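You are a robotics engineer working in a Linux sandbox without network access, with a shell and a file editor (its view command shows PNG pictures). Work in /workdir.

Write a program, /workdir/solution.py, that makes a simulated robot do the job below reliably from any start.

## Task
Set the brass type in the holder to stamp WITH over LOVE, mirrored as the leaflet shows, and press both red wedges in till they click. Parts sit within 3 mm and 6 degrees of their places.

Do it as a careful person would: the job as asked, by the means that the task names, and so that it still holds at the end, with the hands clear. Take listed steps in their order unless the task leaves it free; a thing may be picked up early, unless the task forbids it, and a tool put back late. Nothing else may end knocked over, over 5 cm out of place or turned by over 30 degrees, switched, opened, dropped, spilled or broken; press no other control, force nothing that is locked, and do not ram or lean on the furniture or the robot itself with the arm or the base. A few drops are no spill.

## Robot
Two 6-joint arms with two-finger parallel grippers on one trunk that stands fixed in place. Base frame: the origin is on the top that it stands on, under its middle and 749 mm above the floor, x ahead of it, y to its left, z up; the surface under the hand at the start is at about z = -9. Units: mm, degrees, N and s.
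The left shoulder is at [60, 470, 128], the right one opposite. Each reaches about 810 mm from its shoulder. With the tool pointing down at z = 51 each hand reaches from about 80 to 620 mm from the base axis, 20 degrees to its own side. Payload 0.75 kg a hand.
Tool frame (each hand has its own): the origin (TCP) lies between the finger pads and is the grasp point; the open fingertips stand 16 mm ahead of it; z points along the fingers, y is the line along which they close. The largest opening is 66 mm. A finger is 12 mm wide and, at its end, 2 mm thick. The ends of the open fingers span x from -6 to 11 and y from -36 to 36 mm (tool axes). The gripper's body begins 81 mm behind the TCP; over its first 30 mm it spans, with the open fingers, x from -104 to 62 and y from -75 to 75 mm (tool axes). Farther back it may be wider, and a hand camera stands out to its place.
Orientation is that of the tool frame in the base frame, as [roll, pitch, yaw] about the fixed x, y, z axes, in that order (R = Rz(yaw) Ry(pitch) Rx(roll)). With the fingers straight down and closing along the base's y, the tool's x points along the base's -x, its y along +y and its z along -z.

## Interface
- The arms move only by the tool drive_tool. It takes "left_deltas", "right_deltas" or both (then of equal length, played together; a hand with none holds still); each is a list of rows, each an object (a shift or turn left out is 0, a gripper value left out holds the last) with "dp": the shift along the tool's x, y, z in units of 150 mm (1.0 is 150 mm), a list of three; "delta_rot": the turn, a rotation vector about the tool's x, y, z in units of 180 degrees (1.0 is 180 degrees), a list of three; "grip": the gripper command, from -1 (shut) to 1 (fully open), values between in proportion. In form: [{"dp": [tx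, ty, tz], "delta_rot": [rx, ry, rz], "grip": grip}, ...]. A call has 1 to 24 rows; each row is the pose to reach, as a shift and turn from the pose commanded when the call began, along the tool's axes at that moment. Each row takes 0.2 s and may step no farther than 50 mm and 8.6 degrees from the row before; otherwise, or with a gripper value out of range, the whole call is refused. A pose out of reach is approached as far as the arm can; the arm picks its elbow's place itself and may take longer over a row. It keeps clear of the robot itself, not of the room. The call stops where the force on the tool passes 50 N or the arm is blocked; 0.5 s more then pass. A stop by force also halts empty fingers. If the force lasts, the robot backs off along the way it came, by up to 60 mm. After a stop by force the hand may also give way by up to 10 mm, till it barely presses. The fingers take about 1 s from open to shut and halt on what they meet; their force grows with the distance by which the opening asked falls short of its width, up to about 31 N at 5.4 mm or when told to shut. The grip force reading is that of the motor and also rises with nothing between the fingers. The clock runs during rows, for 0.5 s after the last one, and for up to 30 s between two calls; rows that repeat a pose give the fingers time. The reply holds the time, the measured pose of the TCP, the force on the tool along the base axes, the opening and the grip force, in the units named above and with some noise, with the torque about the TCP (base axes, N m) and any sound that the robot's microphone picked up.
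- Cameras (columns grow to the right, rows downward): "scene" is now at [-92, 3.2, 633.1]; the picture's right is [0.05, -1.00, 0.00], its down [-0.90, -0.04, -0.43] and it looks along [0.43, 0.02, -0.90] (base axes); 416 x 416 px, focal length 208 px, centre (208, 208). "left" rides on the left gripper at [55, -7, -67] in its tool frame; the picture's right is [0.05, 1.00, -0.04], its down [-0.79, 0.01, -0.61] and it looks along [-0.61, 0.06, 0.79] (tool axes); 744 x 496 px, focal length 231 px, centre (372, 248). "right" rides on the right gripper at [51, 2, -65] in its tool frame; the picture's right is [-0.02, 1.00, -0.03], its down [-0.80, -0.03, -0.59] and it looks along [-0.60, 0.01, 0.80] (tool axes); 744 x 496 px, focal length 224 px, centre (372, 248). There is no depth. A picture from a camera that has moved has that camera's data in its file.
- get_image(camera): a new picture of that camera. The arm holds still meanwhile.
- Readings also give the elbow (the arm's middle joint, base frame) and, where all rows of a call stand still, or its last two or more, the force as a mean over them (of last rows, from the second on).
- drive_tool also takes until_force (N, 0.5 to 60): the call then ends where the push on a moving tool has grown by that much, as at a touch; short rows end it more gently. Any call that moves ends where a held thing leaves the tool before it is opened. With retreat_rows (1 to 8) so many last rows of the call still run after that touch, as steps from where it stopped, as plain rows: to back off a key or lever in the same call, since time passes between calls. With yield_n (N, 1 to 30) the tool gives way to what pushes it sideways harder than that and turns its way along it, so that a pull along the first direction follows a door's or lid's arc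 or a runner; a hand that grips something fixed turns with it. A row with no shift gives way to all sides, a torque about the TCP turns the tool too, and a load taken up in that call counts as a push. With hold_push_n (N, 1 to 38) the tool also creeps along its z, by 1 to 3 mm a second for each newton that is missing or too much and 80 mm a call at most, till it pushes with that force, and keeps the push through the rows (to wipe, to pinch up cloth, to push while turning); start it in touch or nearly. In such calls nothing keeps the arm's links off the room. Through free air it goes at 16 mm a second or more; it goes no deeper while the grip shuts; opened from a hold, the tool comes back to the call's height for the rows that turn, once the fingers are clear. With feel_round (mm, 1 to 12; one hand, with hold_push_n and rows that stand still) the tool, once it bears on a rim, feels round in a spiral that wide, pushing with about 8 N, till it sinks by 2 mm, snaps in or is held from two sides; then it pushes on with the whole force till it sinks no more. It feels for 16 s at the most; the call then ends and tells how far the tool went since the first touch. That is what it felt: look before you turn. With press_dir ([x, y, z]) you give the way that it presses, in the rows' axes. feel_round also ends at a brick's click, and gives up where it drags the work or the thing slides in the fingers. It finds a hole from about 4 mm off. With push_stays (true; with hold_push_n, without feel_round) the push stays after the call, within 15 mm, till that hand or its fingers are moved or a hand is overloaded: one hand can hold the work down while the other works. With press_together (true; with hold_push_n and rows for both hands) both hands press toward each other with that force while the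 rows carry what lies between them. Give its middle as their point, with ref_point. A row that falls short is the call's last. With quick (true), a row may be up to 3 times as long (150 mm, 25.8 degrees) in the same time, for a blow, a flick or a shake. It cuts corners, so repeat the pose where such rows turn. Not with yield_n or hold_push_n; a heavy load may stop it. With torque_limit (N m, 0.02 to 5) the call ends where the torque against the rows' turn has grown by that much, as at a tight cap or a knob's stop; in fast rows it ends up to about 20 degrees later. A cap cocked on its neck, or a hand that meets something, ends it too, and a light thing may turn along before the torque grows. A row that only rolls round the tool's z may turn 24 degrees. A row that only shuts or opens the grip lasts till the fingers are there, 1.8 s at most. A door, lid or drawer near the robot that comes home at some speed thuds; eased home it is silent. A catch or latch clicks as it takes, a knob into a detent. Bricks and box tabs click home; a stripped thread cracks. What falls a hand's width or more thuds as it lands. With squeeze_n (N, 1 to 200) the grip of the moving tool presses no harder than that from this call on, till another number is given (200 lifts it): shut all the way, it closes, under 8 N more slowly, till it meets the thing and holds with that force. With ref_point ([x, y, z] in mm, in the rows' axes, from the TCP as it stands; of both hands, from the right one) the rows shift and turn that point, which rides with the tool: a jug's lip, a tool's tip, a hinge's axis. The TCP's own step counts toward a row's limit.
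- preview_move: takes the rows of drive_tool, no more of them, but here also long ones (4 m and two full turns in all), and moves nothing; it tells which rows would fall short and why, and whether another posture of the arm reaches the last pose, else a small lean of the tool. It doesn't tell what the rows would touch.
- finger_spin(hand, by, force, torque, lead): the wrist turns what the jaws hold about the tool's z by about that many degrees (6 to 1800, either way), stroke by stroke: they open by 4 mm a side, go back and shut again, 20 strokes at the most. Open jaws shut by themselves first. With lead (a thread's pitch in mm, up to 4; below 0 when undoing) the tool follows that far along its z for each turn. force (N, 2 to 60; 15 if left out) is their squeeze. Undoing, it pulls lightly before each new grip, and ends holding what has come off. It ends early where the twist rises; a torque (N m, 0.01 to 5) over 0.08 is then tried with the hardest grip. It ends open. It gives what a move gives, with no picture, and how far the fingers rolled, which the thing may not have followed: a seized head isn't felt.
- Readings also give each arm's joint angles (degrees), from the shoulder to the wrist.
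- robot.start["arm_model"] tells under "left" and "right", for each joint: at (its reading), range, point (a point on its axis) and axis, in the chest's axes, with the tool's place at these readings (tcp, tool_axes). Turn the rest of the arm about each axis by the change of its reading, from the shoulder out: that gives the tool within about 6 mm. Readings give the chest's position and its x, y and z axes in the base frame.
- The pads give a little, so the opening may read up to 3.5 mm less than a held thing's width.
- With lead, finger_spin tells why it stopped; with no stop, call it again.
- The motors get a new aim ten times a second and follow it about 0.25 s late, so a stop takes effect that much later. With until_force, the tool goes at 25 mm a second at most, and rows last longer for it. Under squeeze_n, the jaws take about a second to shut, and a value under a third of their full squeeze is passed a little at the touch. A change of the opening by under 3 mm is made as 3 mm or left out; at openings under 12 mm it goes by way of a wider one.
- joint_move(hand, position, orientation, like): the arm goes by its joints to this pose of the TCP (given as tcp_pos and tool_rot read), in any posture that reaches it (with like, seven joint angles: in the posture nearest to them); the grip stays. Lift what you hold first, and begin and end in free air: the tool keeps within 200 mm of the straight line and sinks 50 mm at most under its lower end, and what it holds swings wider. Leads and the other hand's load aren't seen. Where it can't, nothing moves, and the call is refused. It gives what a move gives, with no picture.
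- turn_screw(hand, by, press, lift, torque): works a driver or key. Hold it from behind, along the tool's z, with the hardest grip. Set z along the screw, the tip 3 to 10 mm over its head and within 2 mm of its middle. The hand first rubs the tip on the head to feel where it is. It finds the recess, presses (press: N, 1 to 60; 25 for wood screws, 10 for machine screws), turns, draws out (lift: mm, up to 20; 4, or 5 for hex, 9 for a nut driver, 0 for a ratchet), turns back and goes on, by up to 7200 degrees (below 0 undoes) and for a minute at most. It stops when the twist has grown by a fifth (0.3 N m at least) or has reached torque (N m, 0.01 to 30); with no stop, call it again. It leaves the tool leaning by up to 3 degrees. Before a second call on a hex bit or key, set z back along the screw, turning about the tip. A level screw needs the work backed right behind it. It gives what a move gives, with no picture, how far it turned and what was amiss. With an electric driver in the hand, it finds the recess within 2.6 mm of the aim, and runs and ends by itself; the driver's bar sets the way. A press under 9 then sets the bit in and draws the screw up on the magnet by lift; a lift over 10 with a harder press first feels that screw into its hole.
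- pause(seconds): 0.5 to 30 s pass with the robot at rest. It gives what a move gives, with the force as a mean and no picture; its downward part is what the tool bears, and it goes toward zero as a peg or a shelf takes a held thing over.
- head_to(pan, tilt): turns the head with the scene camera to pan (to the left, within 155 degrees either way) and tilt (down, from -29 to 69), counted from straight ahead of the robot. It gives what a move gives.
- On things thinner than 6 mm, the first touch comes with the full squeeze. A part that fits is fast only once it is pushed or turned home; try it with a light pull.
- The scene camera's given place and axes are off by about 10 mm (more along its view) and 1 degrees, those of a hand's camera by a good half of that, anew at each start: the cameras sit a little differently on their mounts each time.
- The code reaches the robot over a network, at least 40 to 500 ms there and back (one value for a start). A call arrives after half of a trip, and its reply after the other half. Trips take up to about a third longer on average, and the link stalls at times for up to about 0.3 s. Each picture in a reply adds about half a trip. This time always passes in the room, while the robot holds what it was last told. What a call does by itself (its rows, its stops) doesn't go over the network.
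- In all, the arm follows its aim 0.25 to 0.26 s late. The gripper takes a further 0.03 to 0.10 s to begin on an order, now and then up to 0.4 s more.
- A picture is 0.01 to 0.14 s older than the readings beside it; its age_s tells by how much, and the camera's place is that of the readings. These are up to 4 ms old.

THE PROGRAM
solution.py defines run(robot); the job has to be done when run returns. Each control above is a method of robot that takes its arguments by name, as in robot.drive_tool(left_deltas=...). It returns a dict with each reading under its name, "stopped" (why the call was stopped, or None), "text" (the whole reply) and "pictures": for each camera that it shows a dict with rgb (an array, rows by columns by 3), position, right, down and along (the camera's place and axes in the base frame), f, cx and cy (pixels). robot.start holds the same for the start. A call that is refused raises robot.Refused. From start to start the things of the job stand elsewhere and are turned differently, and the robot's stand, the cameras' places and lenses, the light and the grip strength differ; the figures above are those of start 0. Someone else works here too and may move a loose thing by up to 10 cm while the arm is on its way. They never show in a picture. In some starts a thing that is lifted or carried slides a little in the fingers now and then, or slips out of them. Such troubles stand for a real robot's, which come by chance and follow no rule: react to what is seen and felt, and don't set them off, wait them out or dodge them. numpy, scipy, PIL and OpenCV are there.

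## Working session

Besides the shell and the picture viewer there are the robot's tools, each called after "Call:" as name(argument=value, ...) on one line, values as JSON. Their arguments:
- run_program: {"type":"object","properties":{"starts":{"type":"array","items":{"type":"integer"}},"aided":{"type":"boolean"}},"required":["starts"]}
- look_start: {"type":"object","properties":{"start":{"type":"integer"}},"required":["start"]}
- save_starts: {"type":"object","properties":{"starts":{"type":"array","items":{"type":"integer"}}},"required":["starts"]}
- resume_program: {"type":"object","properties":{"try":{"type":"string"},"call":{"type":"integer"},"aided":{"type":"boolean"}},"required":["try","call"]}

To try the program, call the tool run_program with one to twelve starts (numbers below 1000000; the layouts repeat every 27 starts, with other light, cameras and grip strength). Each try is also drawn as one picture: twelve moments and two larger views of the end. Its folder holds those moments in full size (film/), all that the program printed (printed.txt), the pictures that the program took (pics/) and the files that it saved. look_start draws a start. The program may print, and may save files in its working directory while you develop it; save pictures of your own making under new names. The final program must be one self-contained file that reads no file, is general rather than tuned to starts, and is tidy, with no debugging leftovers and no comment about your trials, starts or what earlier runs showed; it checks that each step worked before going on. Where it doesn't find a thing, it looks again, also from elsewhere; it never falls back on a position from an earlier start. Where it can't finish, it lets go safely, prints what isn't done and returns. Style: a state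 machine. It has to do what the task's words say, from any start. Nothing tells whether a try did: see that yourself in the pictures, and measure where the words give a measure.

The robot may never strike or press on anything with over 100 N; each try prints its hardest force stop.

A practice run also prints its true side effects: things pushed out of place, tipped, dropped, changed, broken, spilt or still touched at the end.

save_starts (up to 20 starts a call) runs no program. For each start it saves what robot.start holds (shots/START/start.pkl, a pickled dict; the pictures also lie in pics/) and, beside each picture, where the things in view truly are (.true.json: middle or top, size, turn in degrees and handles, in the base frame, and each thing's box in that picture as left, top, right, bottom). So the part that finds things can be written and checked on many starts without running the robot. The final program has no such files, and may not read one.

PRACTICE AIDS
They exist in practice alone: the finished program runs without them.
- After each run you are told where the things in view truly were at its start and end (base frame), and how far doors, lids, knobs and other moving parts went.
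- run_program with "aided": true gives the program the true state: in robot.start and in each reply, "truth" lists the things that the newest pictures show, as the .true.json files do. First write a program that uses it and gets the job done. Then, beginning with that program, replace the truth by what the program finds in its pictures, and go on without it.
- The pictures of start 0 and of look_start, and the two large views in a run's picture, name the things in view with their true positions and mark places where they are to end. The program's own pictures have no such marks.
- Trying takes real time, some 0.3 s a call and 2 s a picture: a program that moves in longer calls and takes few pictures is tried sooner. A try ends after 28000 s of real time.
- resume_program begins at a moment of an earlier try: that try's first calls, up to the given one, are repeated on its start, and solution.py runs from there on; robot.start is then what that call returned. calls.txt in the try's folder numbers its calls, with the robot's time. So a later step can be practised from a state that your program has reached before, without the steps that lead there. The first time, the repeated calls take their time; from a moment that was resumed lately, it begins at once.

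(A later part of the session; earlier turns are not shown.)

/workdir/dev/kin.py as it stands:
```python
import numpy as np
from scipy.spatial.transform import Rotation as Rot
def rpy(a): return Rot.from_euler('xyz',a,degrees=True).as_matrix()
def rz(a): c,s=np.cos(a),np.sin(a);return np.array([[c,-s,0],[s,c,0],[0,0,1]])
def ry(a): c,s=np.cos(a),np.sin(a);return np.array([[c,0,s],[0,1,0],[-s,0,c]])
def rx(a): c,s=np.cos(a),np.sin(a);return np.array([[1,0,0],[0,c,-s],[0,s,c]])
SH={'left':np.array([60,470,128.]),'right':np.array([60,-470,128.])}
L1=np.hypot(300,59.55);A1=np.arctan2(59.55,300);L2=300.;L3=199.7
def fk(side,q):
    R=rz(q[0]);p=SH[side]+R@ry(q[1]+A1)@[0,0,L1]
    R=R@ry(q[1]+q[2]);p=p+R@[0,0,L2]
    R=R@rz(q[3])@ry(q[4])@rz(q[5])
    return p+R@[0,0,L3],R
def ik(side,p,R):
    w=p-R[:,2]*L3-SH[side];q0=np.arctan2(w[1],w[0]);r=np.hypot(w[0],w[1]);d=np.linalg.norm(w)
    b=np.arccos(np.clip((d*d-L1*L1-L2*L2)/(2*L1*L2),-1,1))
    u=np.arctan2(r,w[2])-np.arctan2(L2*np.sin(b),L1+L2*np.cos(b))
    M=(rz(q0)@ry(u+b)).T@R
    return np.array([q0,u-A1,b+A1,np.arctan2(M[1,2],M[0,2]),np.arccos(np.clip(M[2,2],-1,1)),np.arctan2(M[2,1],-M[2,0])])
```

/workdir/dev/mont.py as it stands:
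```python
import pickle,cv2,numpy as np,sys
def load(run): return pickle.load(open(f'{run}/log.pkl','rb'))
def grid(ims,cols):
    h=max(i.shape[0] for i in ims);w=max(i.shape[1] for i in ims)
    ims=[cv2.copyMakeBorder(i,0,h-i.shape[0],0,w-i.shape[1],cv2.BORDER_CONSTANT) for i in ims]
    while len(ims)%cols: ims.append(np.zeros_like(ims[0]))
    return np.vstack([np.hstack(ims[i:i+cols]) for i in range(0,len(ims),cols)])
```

Call:
run_program(starts=[0,4,5,7,9,16,20,24], aided=true)

```text
start 0: the program ran to its end; ended at 107 s after 75 calls; force stops 0; side effects: none; picture: runs/006_start0/film.png
truly, at the start (base frame, mm): letter w type middle [339.0, 341.0, 8.0], turned 14.0 degrees; letter i type middle [338.0, -258.0, 8.0], turned -118.0 degrees; letter t type middle [250.0, 419.0, 8.0], turned 175.0 degrees; letter h type middle [248.0, -228.0, 8.0], turned 98.0 degrees; letter l type middle [269.0, -291.0, 8.0], turned 153.0 degrees; letter o type middle [269.0, -361.0, 8.0], turned -166.0 degrees; letter v type middle [233.0, 279.0, 8.0], turned 35.0 degrees; letter e type middle [373.0, -330.0, 8.0], turned -100.0 degrees; locking wedge middle [443.0, 82.0, -1.0], turned -25.0 degrees; locking wedge middle [341.0, 411.0, 7.0], turned -95.0 degrees; glue remover bottle middle [502.0, 401.0, 104.0], turned 125.0 degrees; letter n type middle [315.0, 266.0, 7.0], turned -93.0 degrees; wooden type tray middle [270.0, 342.0, -5.0], turned -93.0 degrees; wooden type tray middle [311.0, -278.0, -5.0], turned -80.0 degrees; letter a type middle [222.0, 344.0, 7.0], turned -93.0 degrees; letter f type middle [346.0, -198.0, 8.0], turned -80.0 degrees
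truly, at the end (base frame, mm): letter w type middle [339.0, 341.0, 8.0], turned 14.0 degrees; letter i type middle [338.0, -258.0, 8.0], turned -118.0 degrees; letter t type middle [250.0, 419.0, 8.0], turned 175.0 degrees; letter h type middle [248.0, -228.0, 8.0], turned 98.0 degrees; letter l type middle [269.0, -291.0, 8.0], turned 153.0 degrees; letter o type middle [269.0, -361.0, 8.0], turned -166.0 degrees; letter v type middle [233.0, 279.0, 8.0], turned 35.0 degrees; letter e type middle [373.0, -330.0, 8.0], turned -100.0 degrees; locking wedge middle [443.0, 82.0, -1.0], turned -25.0 degrees; locking wedge middle [341.0, 411.0, 7.0], turned -95.0 degrees; letter a type middle [222.0, 344.0, 7.0], turned -93.0 degrees; letter n type middle [315.0, 266.0, 7.0], turned -93.0 degrees; wooden type tray middle [270.0, 342.0, -5.0], turned -93.0 degrees; wooden type tray middle [311.0, -278.0, -5.0], turned -80.0 degrees; glue remover bottle middle [502.0, 401.0, 104.0], turned 125.0 degrees; letter f type middle [346.0, -198.0, 8.0], turned -80.0 degrees

start 4: the program ran to its end; ended at 110 s after 76 calls; force stops 0; side effects: none; picture: runs/006_start4/film.png
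truly, at the start (base frame, mm): letter w type middle [260.0, 260.0, 9.0], turned 56.0 degrees; letter i type middle [349.0, -247.0, 9.0], turned 72.0 degrees; letter t type middle [251.0, -204.0, 9.0], turned 76.0 degrees; letter h type middle [149.0, 327.0, 9.0], turned -121.0 degrees; letter l type middle [213.0, 163.0, 9.0], turned -73.0 degrees; letter o type middle [252.0, -281.0, 9.0], turned 161.0 degrees; letter v type middle [256.0, -327.0, 9.0], turned 112.0 degrees; letter e type middle [324.0, -341.0, 9.0], turned -13.0 degrees; locking wedge middle [366.0, -2.0, 0.0], turned -34.0 degrees; locking wedge middle [254.0, 319.0, 8.0], turned 156.0 degrees; letter n type middle [296.0, 201.0, 9.0], turned -78.0 degrees; letter f type middle [338.0, -194.0, 8.0], turned -86.0 degrees; type setting leaflet middle [542.0, 73.0, 129.0], turned -87.0 degrees; wooden type tray middle [296.0, -269.0, -3.0], turned -86.0 degrees; wooden type tray middle [236.0, 262.0, -3.0], turned -78.0 degrees; letter a type middle [190.0, 252.0, 9.0], turned -78.0 degrees
truly, at the end (base frame, mm): letter w type middle [260.0, 260.0, 9.0], turned 56.0 degrees; letter i type middle [349.0, -247.0, 9.0], turned 72.0 degrees; letter t type middle [251.0, -204.0, 9.0], turned 76.0 degrees; letter h type middle [149.0, 327.0, 9.0], turned -121.0 degrees; letter l type middle [213.0, 163.0, 9.0], turned -73.0 degrees; letter o type middle [252.0, -281.0, 9.0], turned 161.0 degrees; letter v type middle [256.0, -327.0, 9.0], turned 112.0 degrees; letter e type middle [324.0, -341.0, 9.0], turned -13.0 degrees; locking wedge middle [366.0, -2.0, 0.0], turned -34.0 degrees; locking wedge middle [254.0, 319.0, 8.0], turned 156.0 degrees; wooden type tray middle [296.0, -269.0, -3.0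], turned -86.0 degrees; wooden type tray middle [236.0, 262.0, -3.0], turned -78.0 degrees; letter a type middle [190.0, 252.0, 9.0], turned -78.0 degrees; letter n type middle [296.0, 201.0, 9.0], turned -78.0 degrees; letter f type middle [338.0, -194.0, 8.0], turned -86.0 degrees; framed proof middle [556.0, -312.0, 43.0], turned -117.0 degrees

start 5: the program ran to its end; ended at 104 s after 74 calls; force stops 0; side effects: none; picture: runs/006_start5/film.png
truly, at the start (base frame, mm): letter w type middle [317.0, 311.0, 10.0], turned 3.0 degrees; letter i type middle [293.0, -279.0, 10.0], turned 29.0 degrees; letter t type middle [179.0, 346.0, 10.0], turned 150.0 degrees; letter h type middle [220.0, -179.0, 10.0], turned -172.0 degrees; letter l type middle [334.0, 364.0, 10.0], turned -49.0 degrees; letter o type middle [212.0, -317.0, 10.0], turned -45.0 degrees; letter v type middle [288.0, 447.0, 10.0], turned -9.0 degrees; letter e type middle [230.0, -246.0, 10.0], turned -143.0 degrees; locking wedge middle [375.0, -31.0, 1.0], turned -122.0 degrees; locking wedge middle [283.0, -325.0, 9.0], turned 69.0 degrees; letter a type middle [238.0, 384.0, 8.0], turned -134.0 degrees; wooden type tray middle [270.0, 354.0, -3.0], turned -134.0 degrees; letter n type middle [253.0, 272.0, 9.0], turned -134.0 degrees; glue remover bottle middle [527.0, 449.0, 105.0], turned 45.0 degrees; framed proof middle [581.0, -312.0, 41.0], turned -60.0 degrees; wooden type tray middle [266.0, -267.0, -3.0], turned -95.0 degrees
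truly, at the end (base frame, mm): letter w type middle [317.0, 311.0, 10.0], turned 3.0 degrees; letter i type middle [293.0, -279.0, 10.0], turned 29.0 degrees; letter t type middle [179.0, 346.0, 10.0], turned 150.0 degrees; letter h type middle [220.0, -179.0, 10.0], turned -172.0 degrees; letter l type middle [334.0, 364.0, 10.0], turned -49.0 degrees; letter o type middle [212.0, -317.0, 10.0], turned -45.0 degrees; letter v type middle [288.0, 447.0, 10.0], turned -9.0 degrees; letter e type middle [230.0, -246.0, 10.0], turned -143.0 degrees; locking wedge middle [375.0, -31.0, 1.0], turned -122.0 degrees; locking wedge middle [283.0, -325.0, 9.0], turned 69.0 degrees; letter n type middle [253.0, 272.0, 9.0], turned -134.0 degrees; letter a type middle [238.0, 384.0, 8.0], turned -134.0 degrees; wooden type tray middle [270.0, 354.0, -3.0], turned -134.0 degrees; wooden type tray middle [266.0, -267.0, -3.0], turned -95.0 degrees; letter f type middle [316.0, -200.0, 10.0], turned -95.0 degrees; glue remover bottle middle [527.0, 449.0, 105.0], turned 45.0 degrees

start 7: the program ran to its end; ended at 93 s after 75 calls; force stops 0; side effects: none; picture: runs/006_start7/film.png
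truly, at the start (base frame, mm): letter w type middle [343.0, 272.0, 13.0], turned 125.0 degrees; letter i type middle [325.0, -295.0, 13.0], turned -10.0 degrees; letter t type middle [364.0, 344.0, 13.0], turned -11.0 degrees; letter h type middle [230.0, -209.0, 13.0], turned -71.0 degrees; letter l type middle [256.0, 217.0, 13.0], turned 165.0 degrees; letter o type middle [253.0, -266.0, 13.0], turned -166.0 degrees; letter v type middle [237.0, -342.0, 13.0], turned 29.0 degrees; letter e type middle [294.0, 355.0, 13.0], turned -32.0 degrees; locking wedge middle [359.0, -82.0, 4.0], turned -125.0 degrees; locking wedge middle [346.0, -351.0, 12.0], turned -69.0 degrees; letter f type middle [324.0, -199.0, 12.0], turned -88.0 degrees; type setting leaflet middle [550.0, -4.0, 121.0], turned -97.0 degrees; letter n type middle [361.0, 192.0, 11.0], turned -95.0 degrees; letter a type middle [275.0, 276.0, 12.0], turned -95.0 degrees; wooden type tray middle [281.0, -278.0, 0.0], turned -88.0 degrees; wooden type tray middle [321.0, 272.0, 0.0], turned -95.0 degrees
truly, at the end (base frame, mm): letter w type middle [343.0, 272.0, 13.0], turned 125.0 degrees; letter i type middle [325.0, -295.0, 13.0], turned -10.0 degrees; letter t type middle [364.0, 344.0, 13.0], turned -11.0 degrees; letter h type middle [230.0, -209.0, 13.0], turned -71.0 degrees; letter l type middle [256.0, 217.0, 13.0], turned 165.0 degrees; letter o type middle [253.0, -266.0, 13.0], turned -166.0 degrees; letter v type middle [237.0, -342.0, 13.0], turned 29.0 degrees; letter e type middle [294.0, 355.0, 13.0], turned -32.0 degrees; locking wedge middle [359.0, -82.0, 4.0], turned -125.0 degrees; locking wedge middle [346.0, -351.0, 12.0], turned -69.0 degrees; letter a type middle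 [275.0, 276.0, 12.0], turned -95.0 degrees; wooden type tray middle [281.0, -278.0, 0.0], turned -88.0 degrees; wooden type tray middle [321.0, 272.0, 0.0], turned -95.0 degrees; letter f type middle [324.0, -199.0, 12.0], turned -88.0 degrees; letter n type middle [361.0, 192.0, 11.0], turned -95.0 degrees; framed proof middle [522.0, -437.0, 47.0], turned -146.0 degrees

start 9: the program ran to its end; ended at 115 s after 75 calls; force stops 0; side effects: none; picture: runs/006_start9/film.png
truly, at the start (base frame, mm): letter w type middle [426.0, 351.0, 9.0], turned -172.0 degrees; letter i type middle [266.0, -262.0, 9.0], turned 131.0 degrees; letter t type middle [333.0, 259.0, 9.0], turned -137.0 degrees; letter h type middle [367.0, 450.0, 9.0], turned -14.0 degrees; letter l type middle [268.0, -317.0, 9.0], turned -179.0 degrees; letter o type middle [182.0, -309.0, 9.0], turned 18.0 degrees; letter v type middle [185.0, -179.0, 9.0], turned -56.0 degrees; letter e type middle [169.0, -260.0, 9.0], turned 167.0 degrees; locking wedge middle [149.0, 192.0, 1.0], turned -56.0 degrees; locking wedge middle [447.0, 421.0, 8.0], turned -39.0 degrees; letter f type middle [282.0, -163.0, 10.0], turned -92.0 degrees; letter n type middle [448.0, 264.0, 10.0], turned -95.0 degrees; letter a type middle [363.0, 352.0, 9.0], turned -95.0 degrees; wooden type tray middle [409.0, 348.0, -2.0], turned -95.0 degrees; wooden type tray middle [233.0, -242.0, -2.0], turned -92.0 degrees; type setting leaflet middle [607.0, 65.0, 127.0], turned -94.0 degrees
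truly, at the end (base frame, mm): letter w type middle [426.0, 351.0, 9.0], turned -172.0 degrees; letter i type middle [266.0, -262.0, 9.0], turned 131.0 degrees; letter t type middle [333.0, 259.0, 9.0], turned -137.0 degrees; letter h type middle [367.0, 450.0, 9.0], turned -14.0 degrees; letter l type middle [268.0, -317.0, 9.0], turned -179.0 degrees; letter o type middle [182.0, -309.0, 9.0], turned 18.0 degrees; letter v type middle [185.0, -179.0, 9.0], turned -56.0 degrees; letter e type middle [169.0, -260.0, 9.0], turned 167.0 degrees; locking wedge middle [149.0, 192.0, 1.0], turned -56.0 degrees; locking wedge middle [447.0, 421.0, 8.0], turned -39.0 degrees; letter a type middle [363.0, 352.0, 9.0], turned -95.0 degrees; wooden type tray middle [409.0, 348.0, -2.0], turned -95.0 degrees; wooden type tray middle [233.0, -242.0, -2.0], turned -92.0 degrees; letter n type middle [448.0, 264.0, 10.0], turned -95.0 degrees; letter f type middle [282.0, -163.0, 10.0], turned -92.0 degrees; framed proof middle [648.0, -284.0, 43.0], turned -98.0 degrees

start 16: the program ran to its end; ended at 95 s after 73 calls; force stops 0; side effects: none; picture: runs/006_start16/film.png
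truly, at the start (base frame, mm): letter w type middle [345.0, 324.0, 10.0], turned 50.0 degrees; letter i type middle [321.0, -229.0, 10.0], turned 166.0 degrees; letter t type middle [234.0, 404.0, 10.0], turned 119.0 degrees; letter h type middle [217.0, -324.0, 10.0], turned -102.0 degrees; letter l type middle [350.0, 423.0, 10.0], turned 43.0 degrees; letter o type middle [253.0, 278.0, 10.0], turned 175.0 degrees; letter v type middle [211.0, -141.0, 10.0], turned 124.0 degrees; letter e type middle [229.0, -198.0, 10.0], turned -175.0 degrees; locking wedge middle [121.0, 71.0, 1.0], turned 177.0 degrees; locking wedge middle [330.0, -282.0, 10.0], turned 39.0 degrees; letter a type middle [244.0, 341.0, 11.0], turned -84.0 degrees; wooden type tray middle [290.0, 346.0, -2.0], turned -84.0 degrees; letter n type middle [346.0, 271.0, 9.0], turned -84.0 degrees; glue remover bottle middle [524.0, 478.0, 105.0], turned -22.0 degrees; wooden type tray middle [268.0, -222.0, -2.0], turned -85.0 degrees; framed proof middle [609.0, -210.0, 45.0], turned -147.0 degrees
truly, at the end (base frame, mm): letter w type middle [345.0, 324.0, 10.0], turned 50.0 degrees; letter i type middle [321.0, -229.0, 10.0], turned 166.0 degrees; letter t type middle [234.0, 404.0, 10.0], turned 119.0 degrees; letter h type middle [217.0, -324.0, 10.0], turned -102.0 degrees; letter l type middle [350.0, 423.0, 10.0], turned 43.0 degrees; letter o type middle [253.0, 278.0, 10.0], turned 175.0 degrees; letter v type middle [211.0, -141.0, 10.0], turned 124.0 degrees; letter e type middle [229.0, -198.0, 10.0], turned -175.0 degrees; locking wedge middle [121.0, 71.0, 1.0], turned 177.0 degrees; locking wedge middle [330.0, -282.0, 10.0], turned 39.0 degrees; letter a type middle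 [244.0, 341.0, 11.0], turned -84.0 degrees; wooden type tray middle [290.0, 346.0, -2.0], turned -84.0 degrees; letter n type middle [346.0, 271.0, 9.0], turned -84.0 degrees; wooden type tray middle [268.0, -222.0, -2.0], turned -85.0 degrees; glue remover bottle middle [524.0, 478.0, 105.0], turned -22.0 degrees; letter f type middle [308.0, -139.0, 10.0], turned -85.0 degrees

start 20: the program ran to its end; ended at 115 s after 78 calls; force stops 0; side effects: none; picture: runs/006_start20/film.png
truly, at the start (base frame, mm): letter w type middle [323.0, 259.0, 8.0], turned 55.0 degrees; letter i type middle [336.0, -319.0, 8.0], turned -43.0 degrees; letter t type middle [288.0, -212.0, 8.0], turned -49.0 degrees; letter h type middle [219.0, -322.0, 8.0], turned -66.0 degrees; letter l type middle [263.0, -258.0, 8.0], turned -33.0 degrees; letter o type middle [358.0, 339.0, 8.0], turned 153.0 degrees; letter v type middle [263.0, 317.0, 8.0], turned 136.0 degrees; letter e type middle [250.0, 174.0, 8.0], turned -2.0 degrees; locking wedge middle [188.0, -91.0, -1.0], turned -34.0 degrees; locking wedge middle [314.0, -396.0, 7.0], turned 125.0 degrees; letter n type middle [337.0, 178.0, 7.0], turned -98.0 degrees; letter a type middle [254.0, 263.0, 8.0], turned -98.0 degrees; wooden type tray middle [301.0, 257.0, -5.0], turned -98.0 degrees; letter f type middle [389.0, -249.0, 8.0], turned -116.0 degrees; wooden type tray middle [315.0, -294.0, -5.0], turned -116.0 degrees; type setting leaflet middle [564.0, 59.0, 124.0], turned -92.0 degrees
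truly, at the end (base frame, mm): letter w type middle [323.0, 259.0, 8.0], turned 55.0 degrees; letter i type middle [336.0, -319.0, 8.0], turned -43.0 degrees; letter t type middle [288.0, -212.0, 8.0], turned -49.0 degrees; letter h type middle [219.0, -322.0, 8.0], turned -66.0 degrees; letter l type middle [263.0, -258.0, 8.0], turned -33.0 degrees; letter o type middle [358.0, 339.0, 8.0], turned 153.0 degrees; letter v type middle [263.0, 317.0, 8.0], turned 136.0 degrees; letter e type middle [250.0, 174.0, 8.0], turned -2.0 degrees; locking wedge middle [188.0, -91.0, -1.0], turned -34.0 degrees; locking wedge middle [314.0, -396.0, 7.0], turned 125.0 degrees; letter a type middle [254.0, 263.0, 8.0], turned -98.0 degrees; wooden type tray middle [315.0, -294.0, -5.0], turned -116.0 degrees; wooden type tray middle [301.0, 257.0, -5.0], turned -98.0 degrees; letter f type middle [389.0, -249.0, 8.0], turned -116.0 degrees; glue remover bottle middle [437.0, 476.0, 103.0], turned -15.0 degrees; letter n type middle [337.0, 178.0, 7.0], turned -98.0 degrees

start 24: the program ran to its end; ended at 102 s after 76 calls; force stops 0; side effects: none; picture: runs/006_start24/film.png
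truly, at the start (base frame, mm): letter w type middle [340.0, 375.0, 15.0], turned 88.0 degrees; letter i type middle [361.0, -163.0, 15.0], turned -82.0 degrees; letter t type middle [338.0, 473.0, 15.0], turned -154.0 degrees; letter h type middle [258.0, -127.0, 15.0], turned 139.0 degrees; letter l type middle [262.0, -203.0, 15.0], turned -16.0 degrees; letter o type middle [245.0, 473.0, 15.0], turned -175.0 degrees; letter v type middle [283.0, -295.0, 15.0], turned -62.0 degrees; letter e type middle [215.0, 331.0, 15.0], turned 114.0 degrees; locking wedge middle [168.0, 207.0, 6.0], turned 110.0 degrees; locking wedge middle [365.0, -273.0, 14.0], turned 94.0 degrees; letter f type middle [333.0, -114.0, 14.0], turned -74.0 degrees; type setting leaflet middle [545.0, 60.0, 138.0], turned -85.0 degrees; wooden type tray middle [308.0, -200.0, 2.0], turned -74.0 degrees; letter n type middle [313.0, 314.0, 15.0], turned -94.0 degrees; letter a type middle [225.0, 397.0, 14.0], turned -94.0 degrees; wooden type tray middle [272.0, 393.0, 2.0], turned -94.0 degrees
truly, at the end (base frame, mm): letter w type middle [340.0, 375.0, 15.0], turned 88.0 degrees; letter i type middle [361.0, -163.0, 15.0], turned -82.0 degrees; letter t type middle [338.0, 473.0, 15.0], turned -154.0 degrees; letter h type middle [258.0, -127.0, 15.0], turned 139.0 degrees; letter l type middle [262.0, -203.0, 15.0], turned -16.0 degrees; letter o type middle [245.0, 473.0, 15.0], turned -175.0 degrees; letter v type middle [283.0, -295.0, 15.0], turned -62.0 degrees; letter e type middle [215.0, 331.0, 15.0], turned 114.0 degrees; locking wedge middle [168.0, 207.0, 6.0], turned 110.0 degrees; locking wedge middle [365.0, -273.0, 14.0], turned 94.0 degrees; glue bottle middle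 [479.0, -391.0, 84.0], turned 158.0 degrees; letter n type middle [313.0, 314.0, 15.0], turned -94.0 degrees; letter a type middle [225.0, 397.0, 14.0], turned -94.0 degrees; wooden type tray middle [272.0, 393.0, 2.0], turned -94.0 degrees; framed proof middle [592.0, -260.0, 52.0], turned -143.0 degrees; wooden type tray middle [308.0, -200.0, 2.0], turned -74.0 degrees
```

```bash
cd /workdir; cat > dev/data.py <<'E'
import pickle,glob,numpy as np,cv2
from kin import *
from mont import grid
STARTS=[0,4,5,7,9,16,20,24]
def shots(s,run='006'):
    L=pickle.load(open(f'/workdir/runs/{run}_start{s}/log.pkl','rb'));out=[];last=None;truth={}
    for t,n,r,cp,cR in L:
        for x in r.get('truth') or []: truth[(x['name'],x['tilt'],x['centre'][1]>0)]=x
        if t in('move','start'): last=r;continue
        if t=='scene': continue
        p=r['pictures'][n]
        out.append(dict(tag=t,side=n,pic=p,read=last,cp=cp,cR=cR,C=np.c_[p['right'],p['down'],p['along']],c=np.array(p['position']),start=s,opening=last[n+'_opening']))
    return out,list(truth.values())
def proj(sh,P):
    X=(np.atleast_2d(P)-sh['c'])@sh['C'];p=sh['pic'];return X[:,:2]/X[:,2:]*p['f']+[p['cx']-.5,p['cy']-.5]
E
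cd dev; python3 - <<'E'
from data import *
rows=[]
for s in STARTS:
    S,T=shots(s)
    for name in ['letter %s type'%c for c in 'withlovenaf']+['w0','w90']:
        im=np.zeros((144,144,3),'u1')
        for t in T:
            if t['name']==name or ('wedge' in t['name'] and name=='w%d'%t['tilt']):
                c=np.array(t['centre']);sh=min([x for x in S],key=lambda x:np.linalg.norm(x['cp']-c-[0,0,48]))
                u=proj(sh,c+[0,0,8])[0]
                im=cv2.resize(cv2.getRectSubPix(sh['pic']['rgb'],(96,96),tuple(np.round(u)+.5)),(144,144),interpolation=cv2.INTER_CUBIC)[::-1,::-1,::-1]
        rows.append(im)
cv2.imwrite('../v/a.png',grid(rows,13))
ims=[]
for s in STARTS[1:]:
    S,T=shots(s);H=[x for x in S if x['tag']=='holder']
    ims+=[cv2.resize(H[i]['pic']['rgb'][::-1,::-1,::-1][130:,130:620],None,fx=.75,fy=.75,interpolation=cv2.INTER_AREA) for i in (1,3,6,11,14)]
cv2.imwrite('../v/b.png',grid(ims,5))
E
```

```text
(no output)
```

View /workdir/v/a.png

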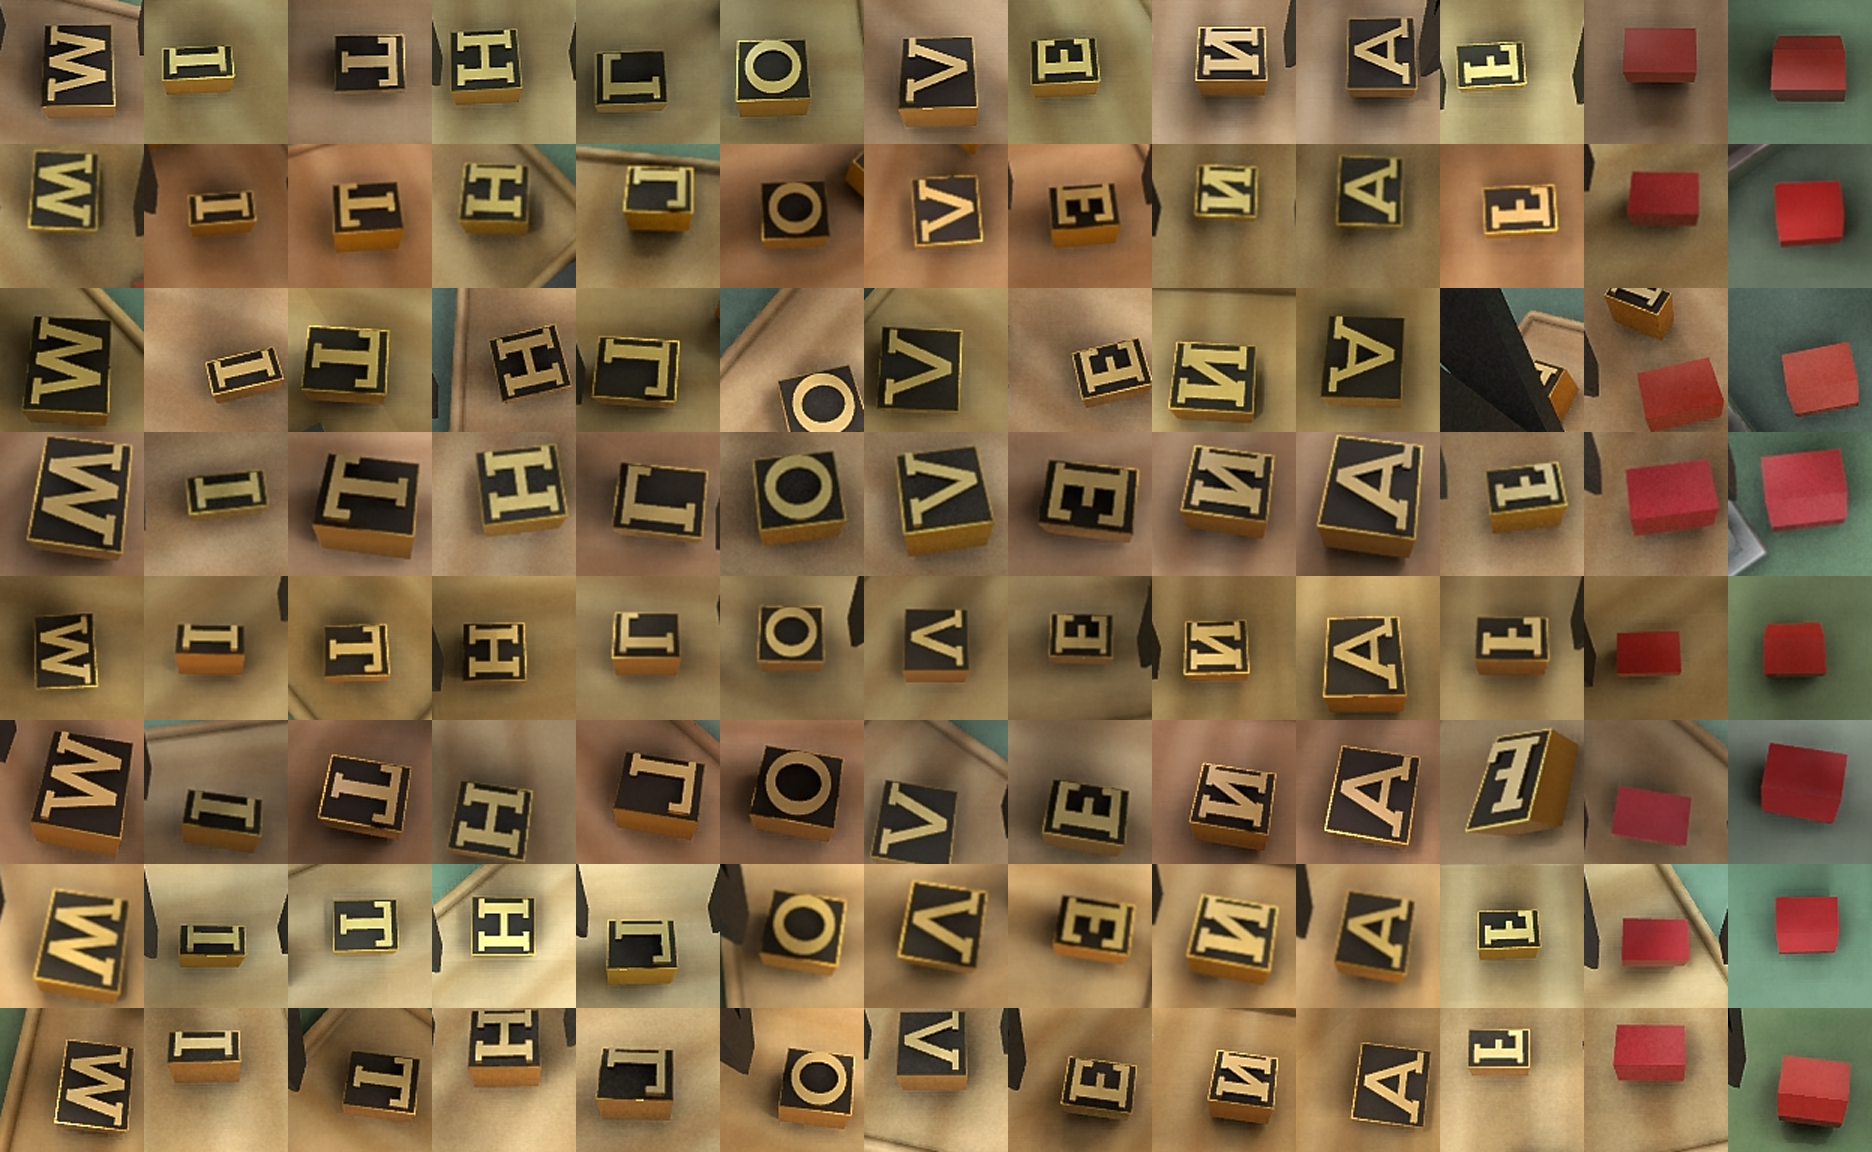

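View /workdir/v/b.png

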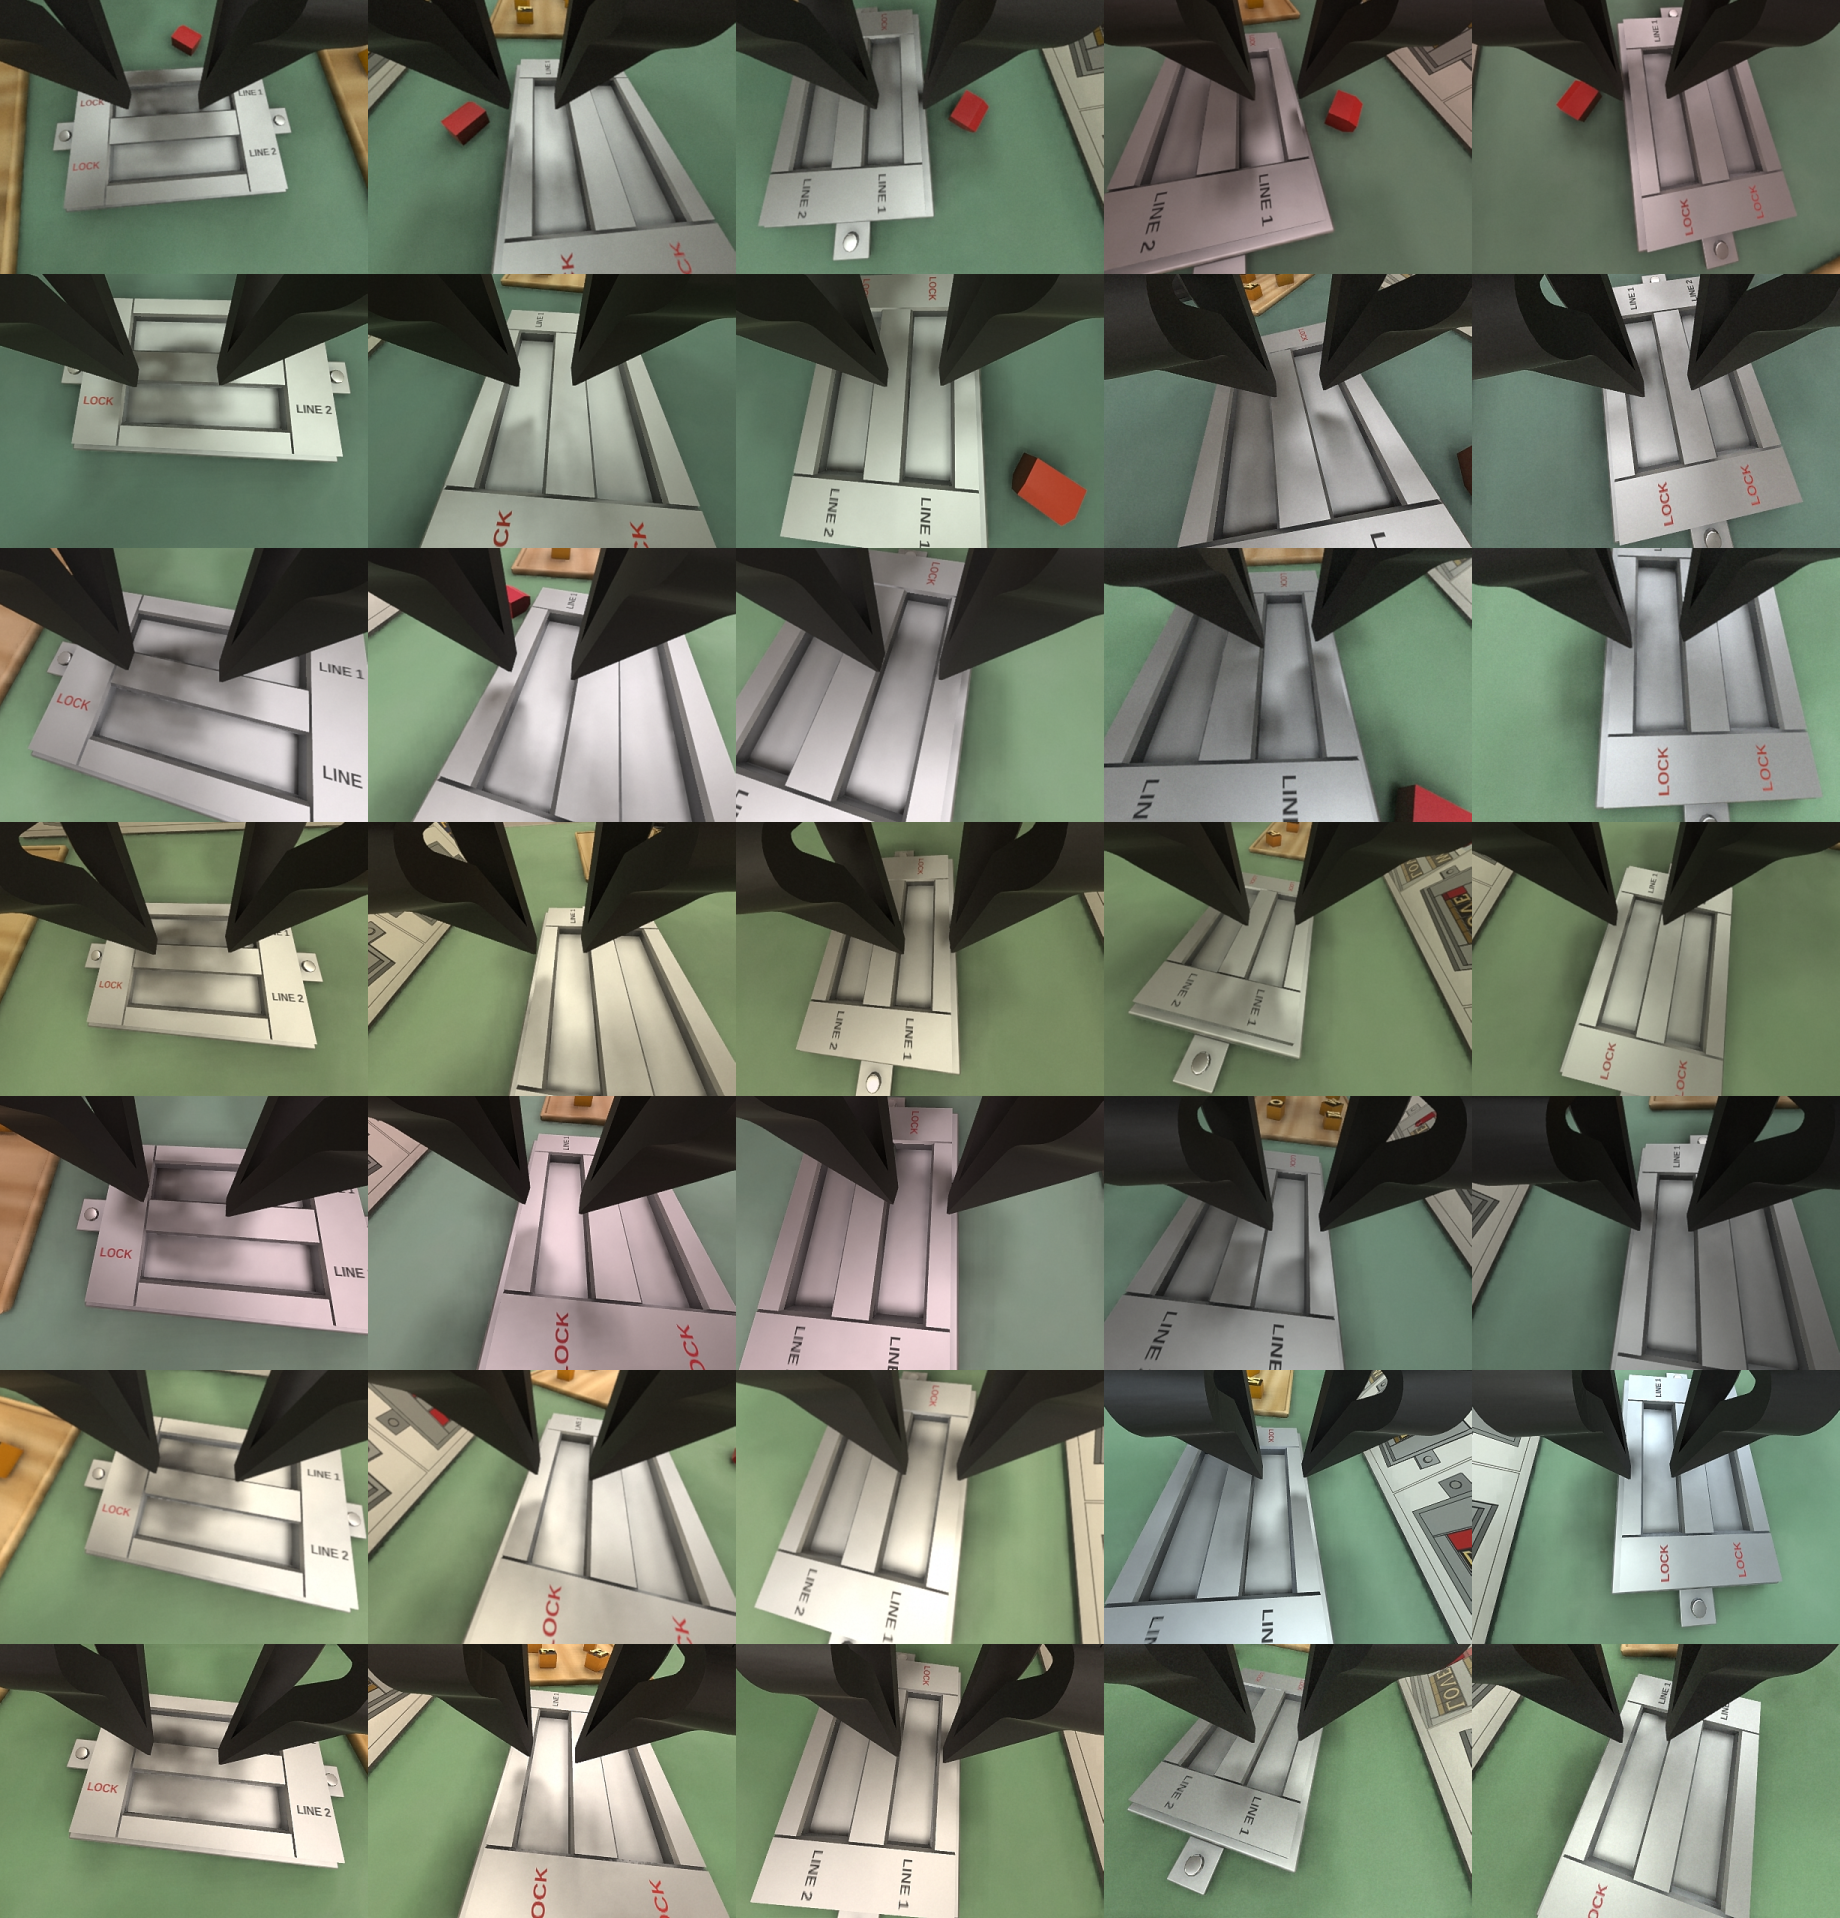

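```bash
cd /workdir/dev; python3 - <<'E'
from data import *
from mont import load
L=load('../runs/004_start0')
def rect(p,z,x0,y0,w,h,s):
    X,Y=np.meshgrid(x0+h/2-np.arange(h*s)/s,y0+w/2-np.arange(w*s)/s,indexing='ij')
    W=np.stack([X,Y,0*X+z],-1)-p['position'];d=W@p['along']
    return cv2.remap(p['rgb'][...,::-1],(p['cx']-.5+p['f']*(W@p['right'])/d).astype('f4'),(p['cy']-.5+p['f']*(W@p['down'])/d).astype('f4'),cv2.INTER_CUBIC)
a=rect(L[1][2]['pictures']['left'],11,322,30,230,140,4);b=rect(L[8][2]['pictures']['left'],11,322,30,230,140,4)
cv2.imwrite('../v/a.png',np.vstack([a,b]))
E
```

```text
(no output)
```

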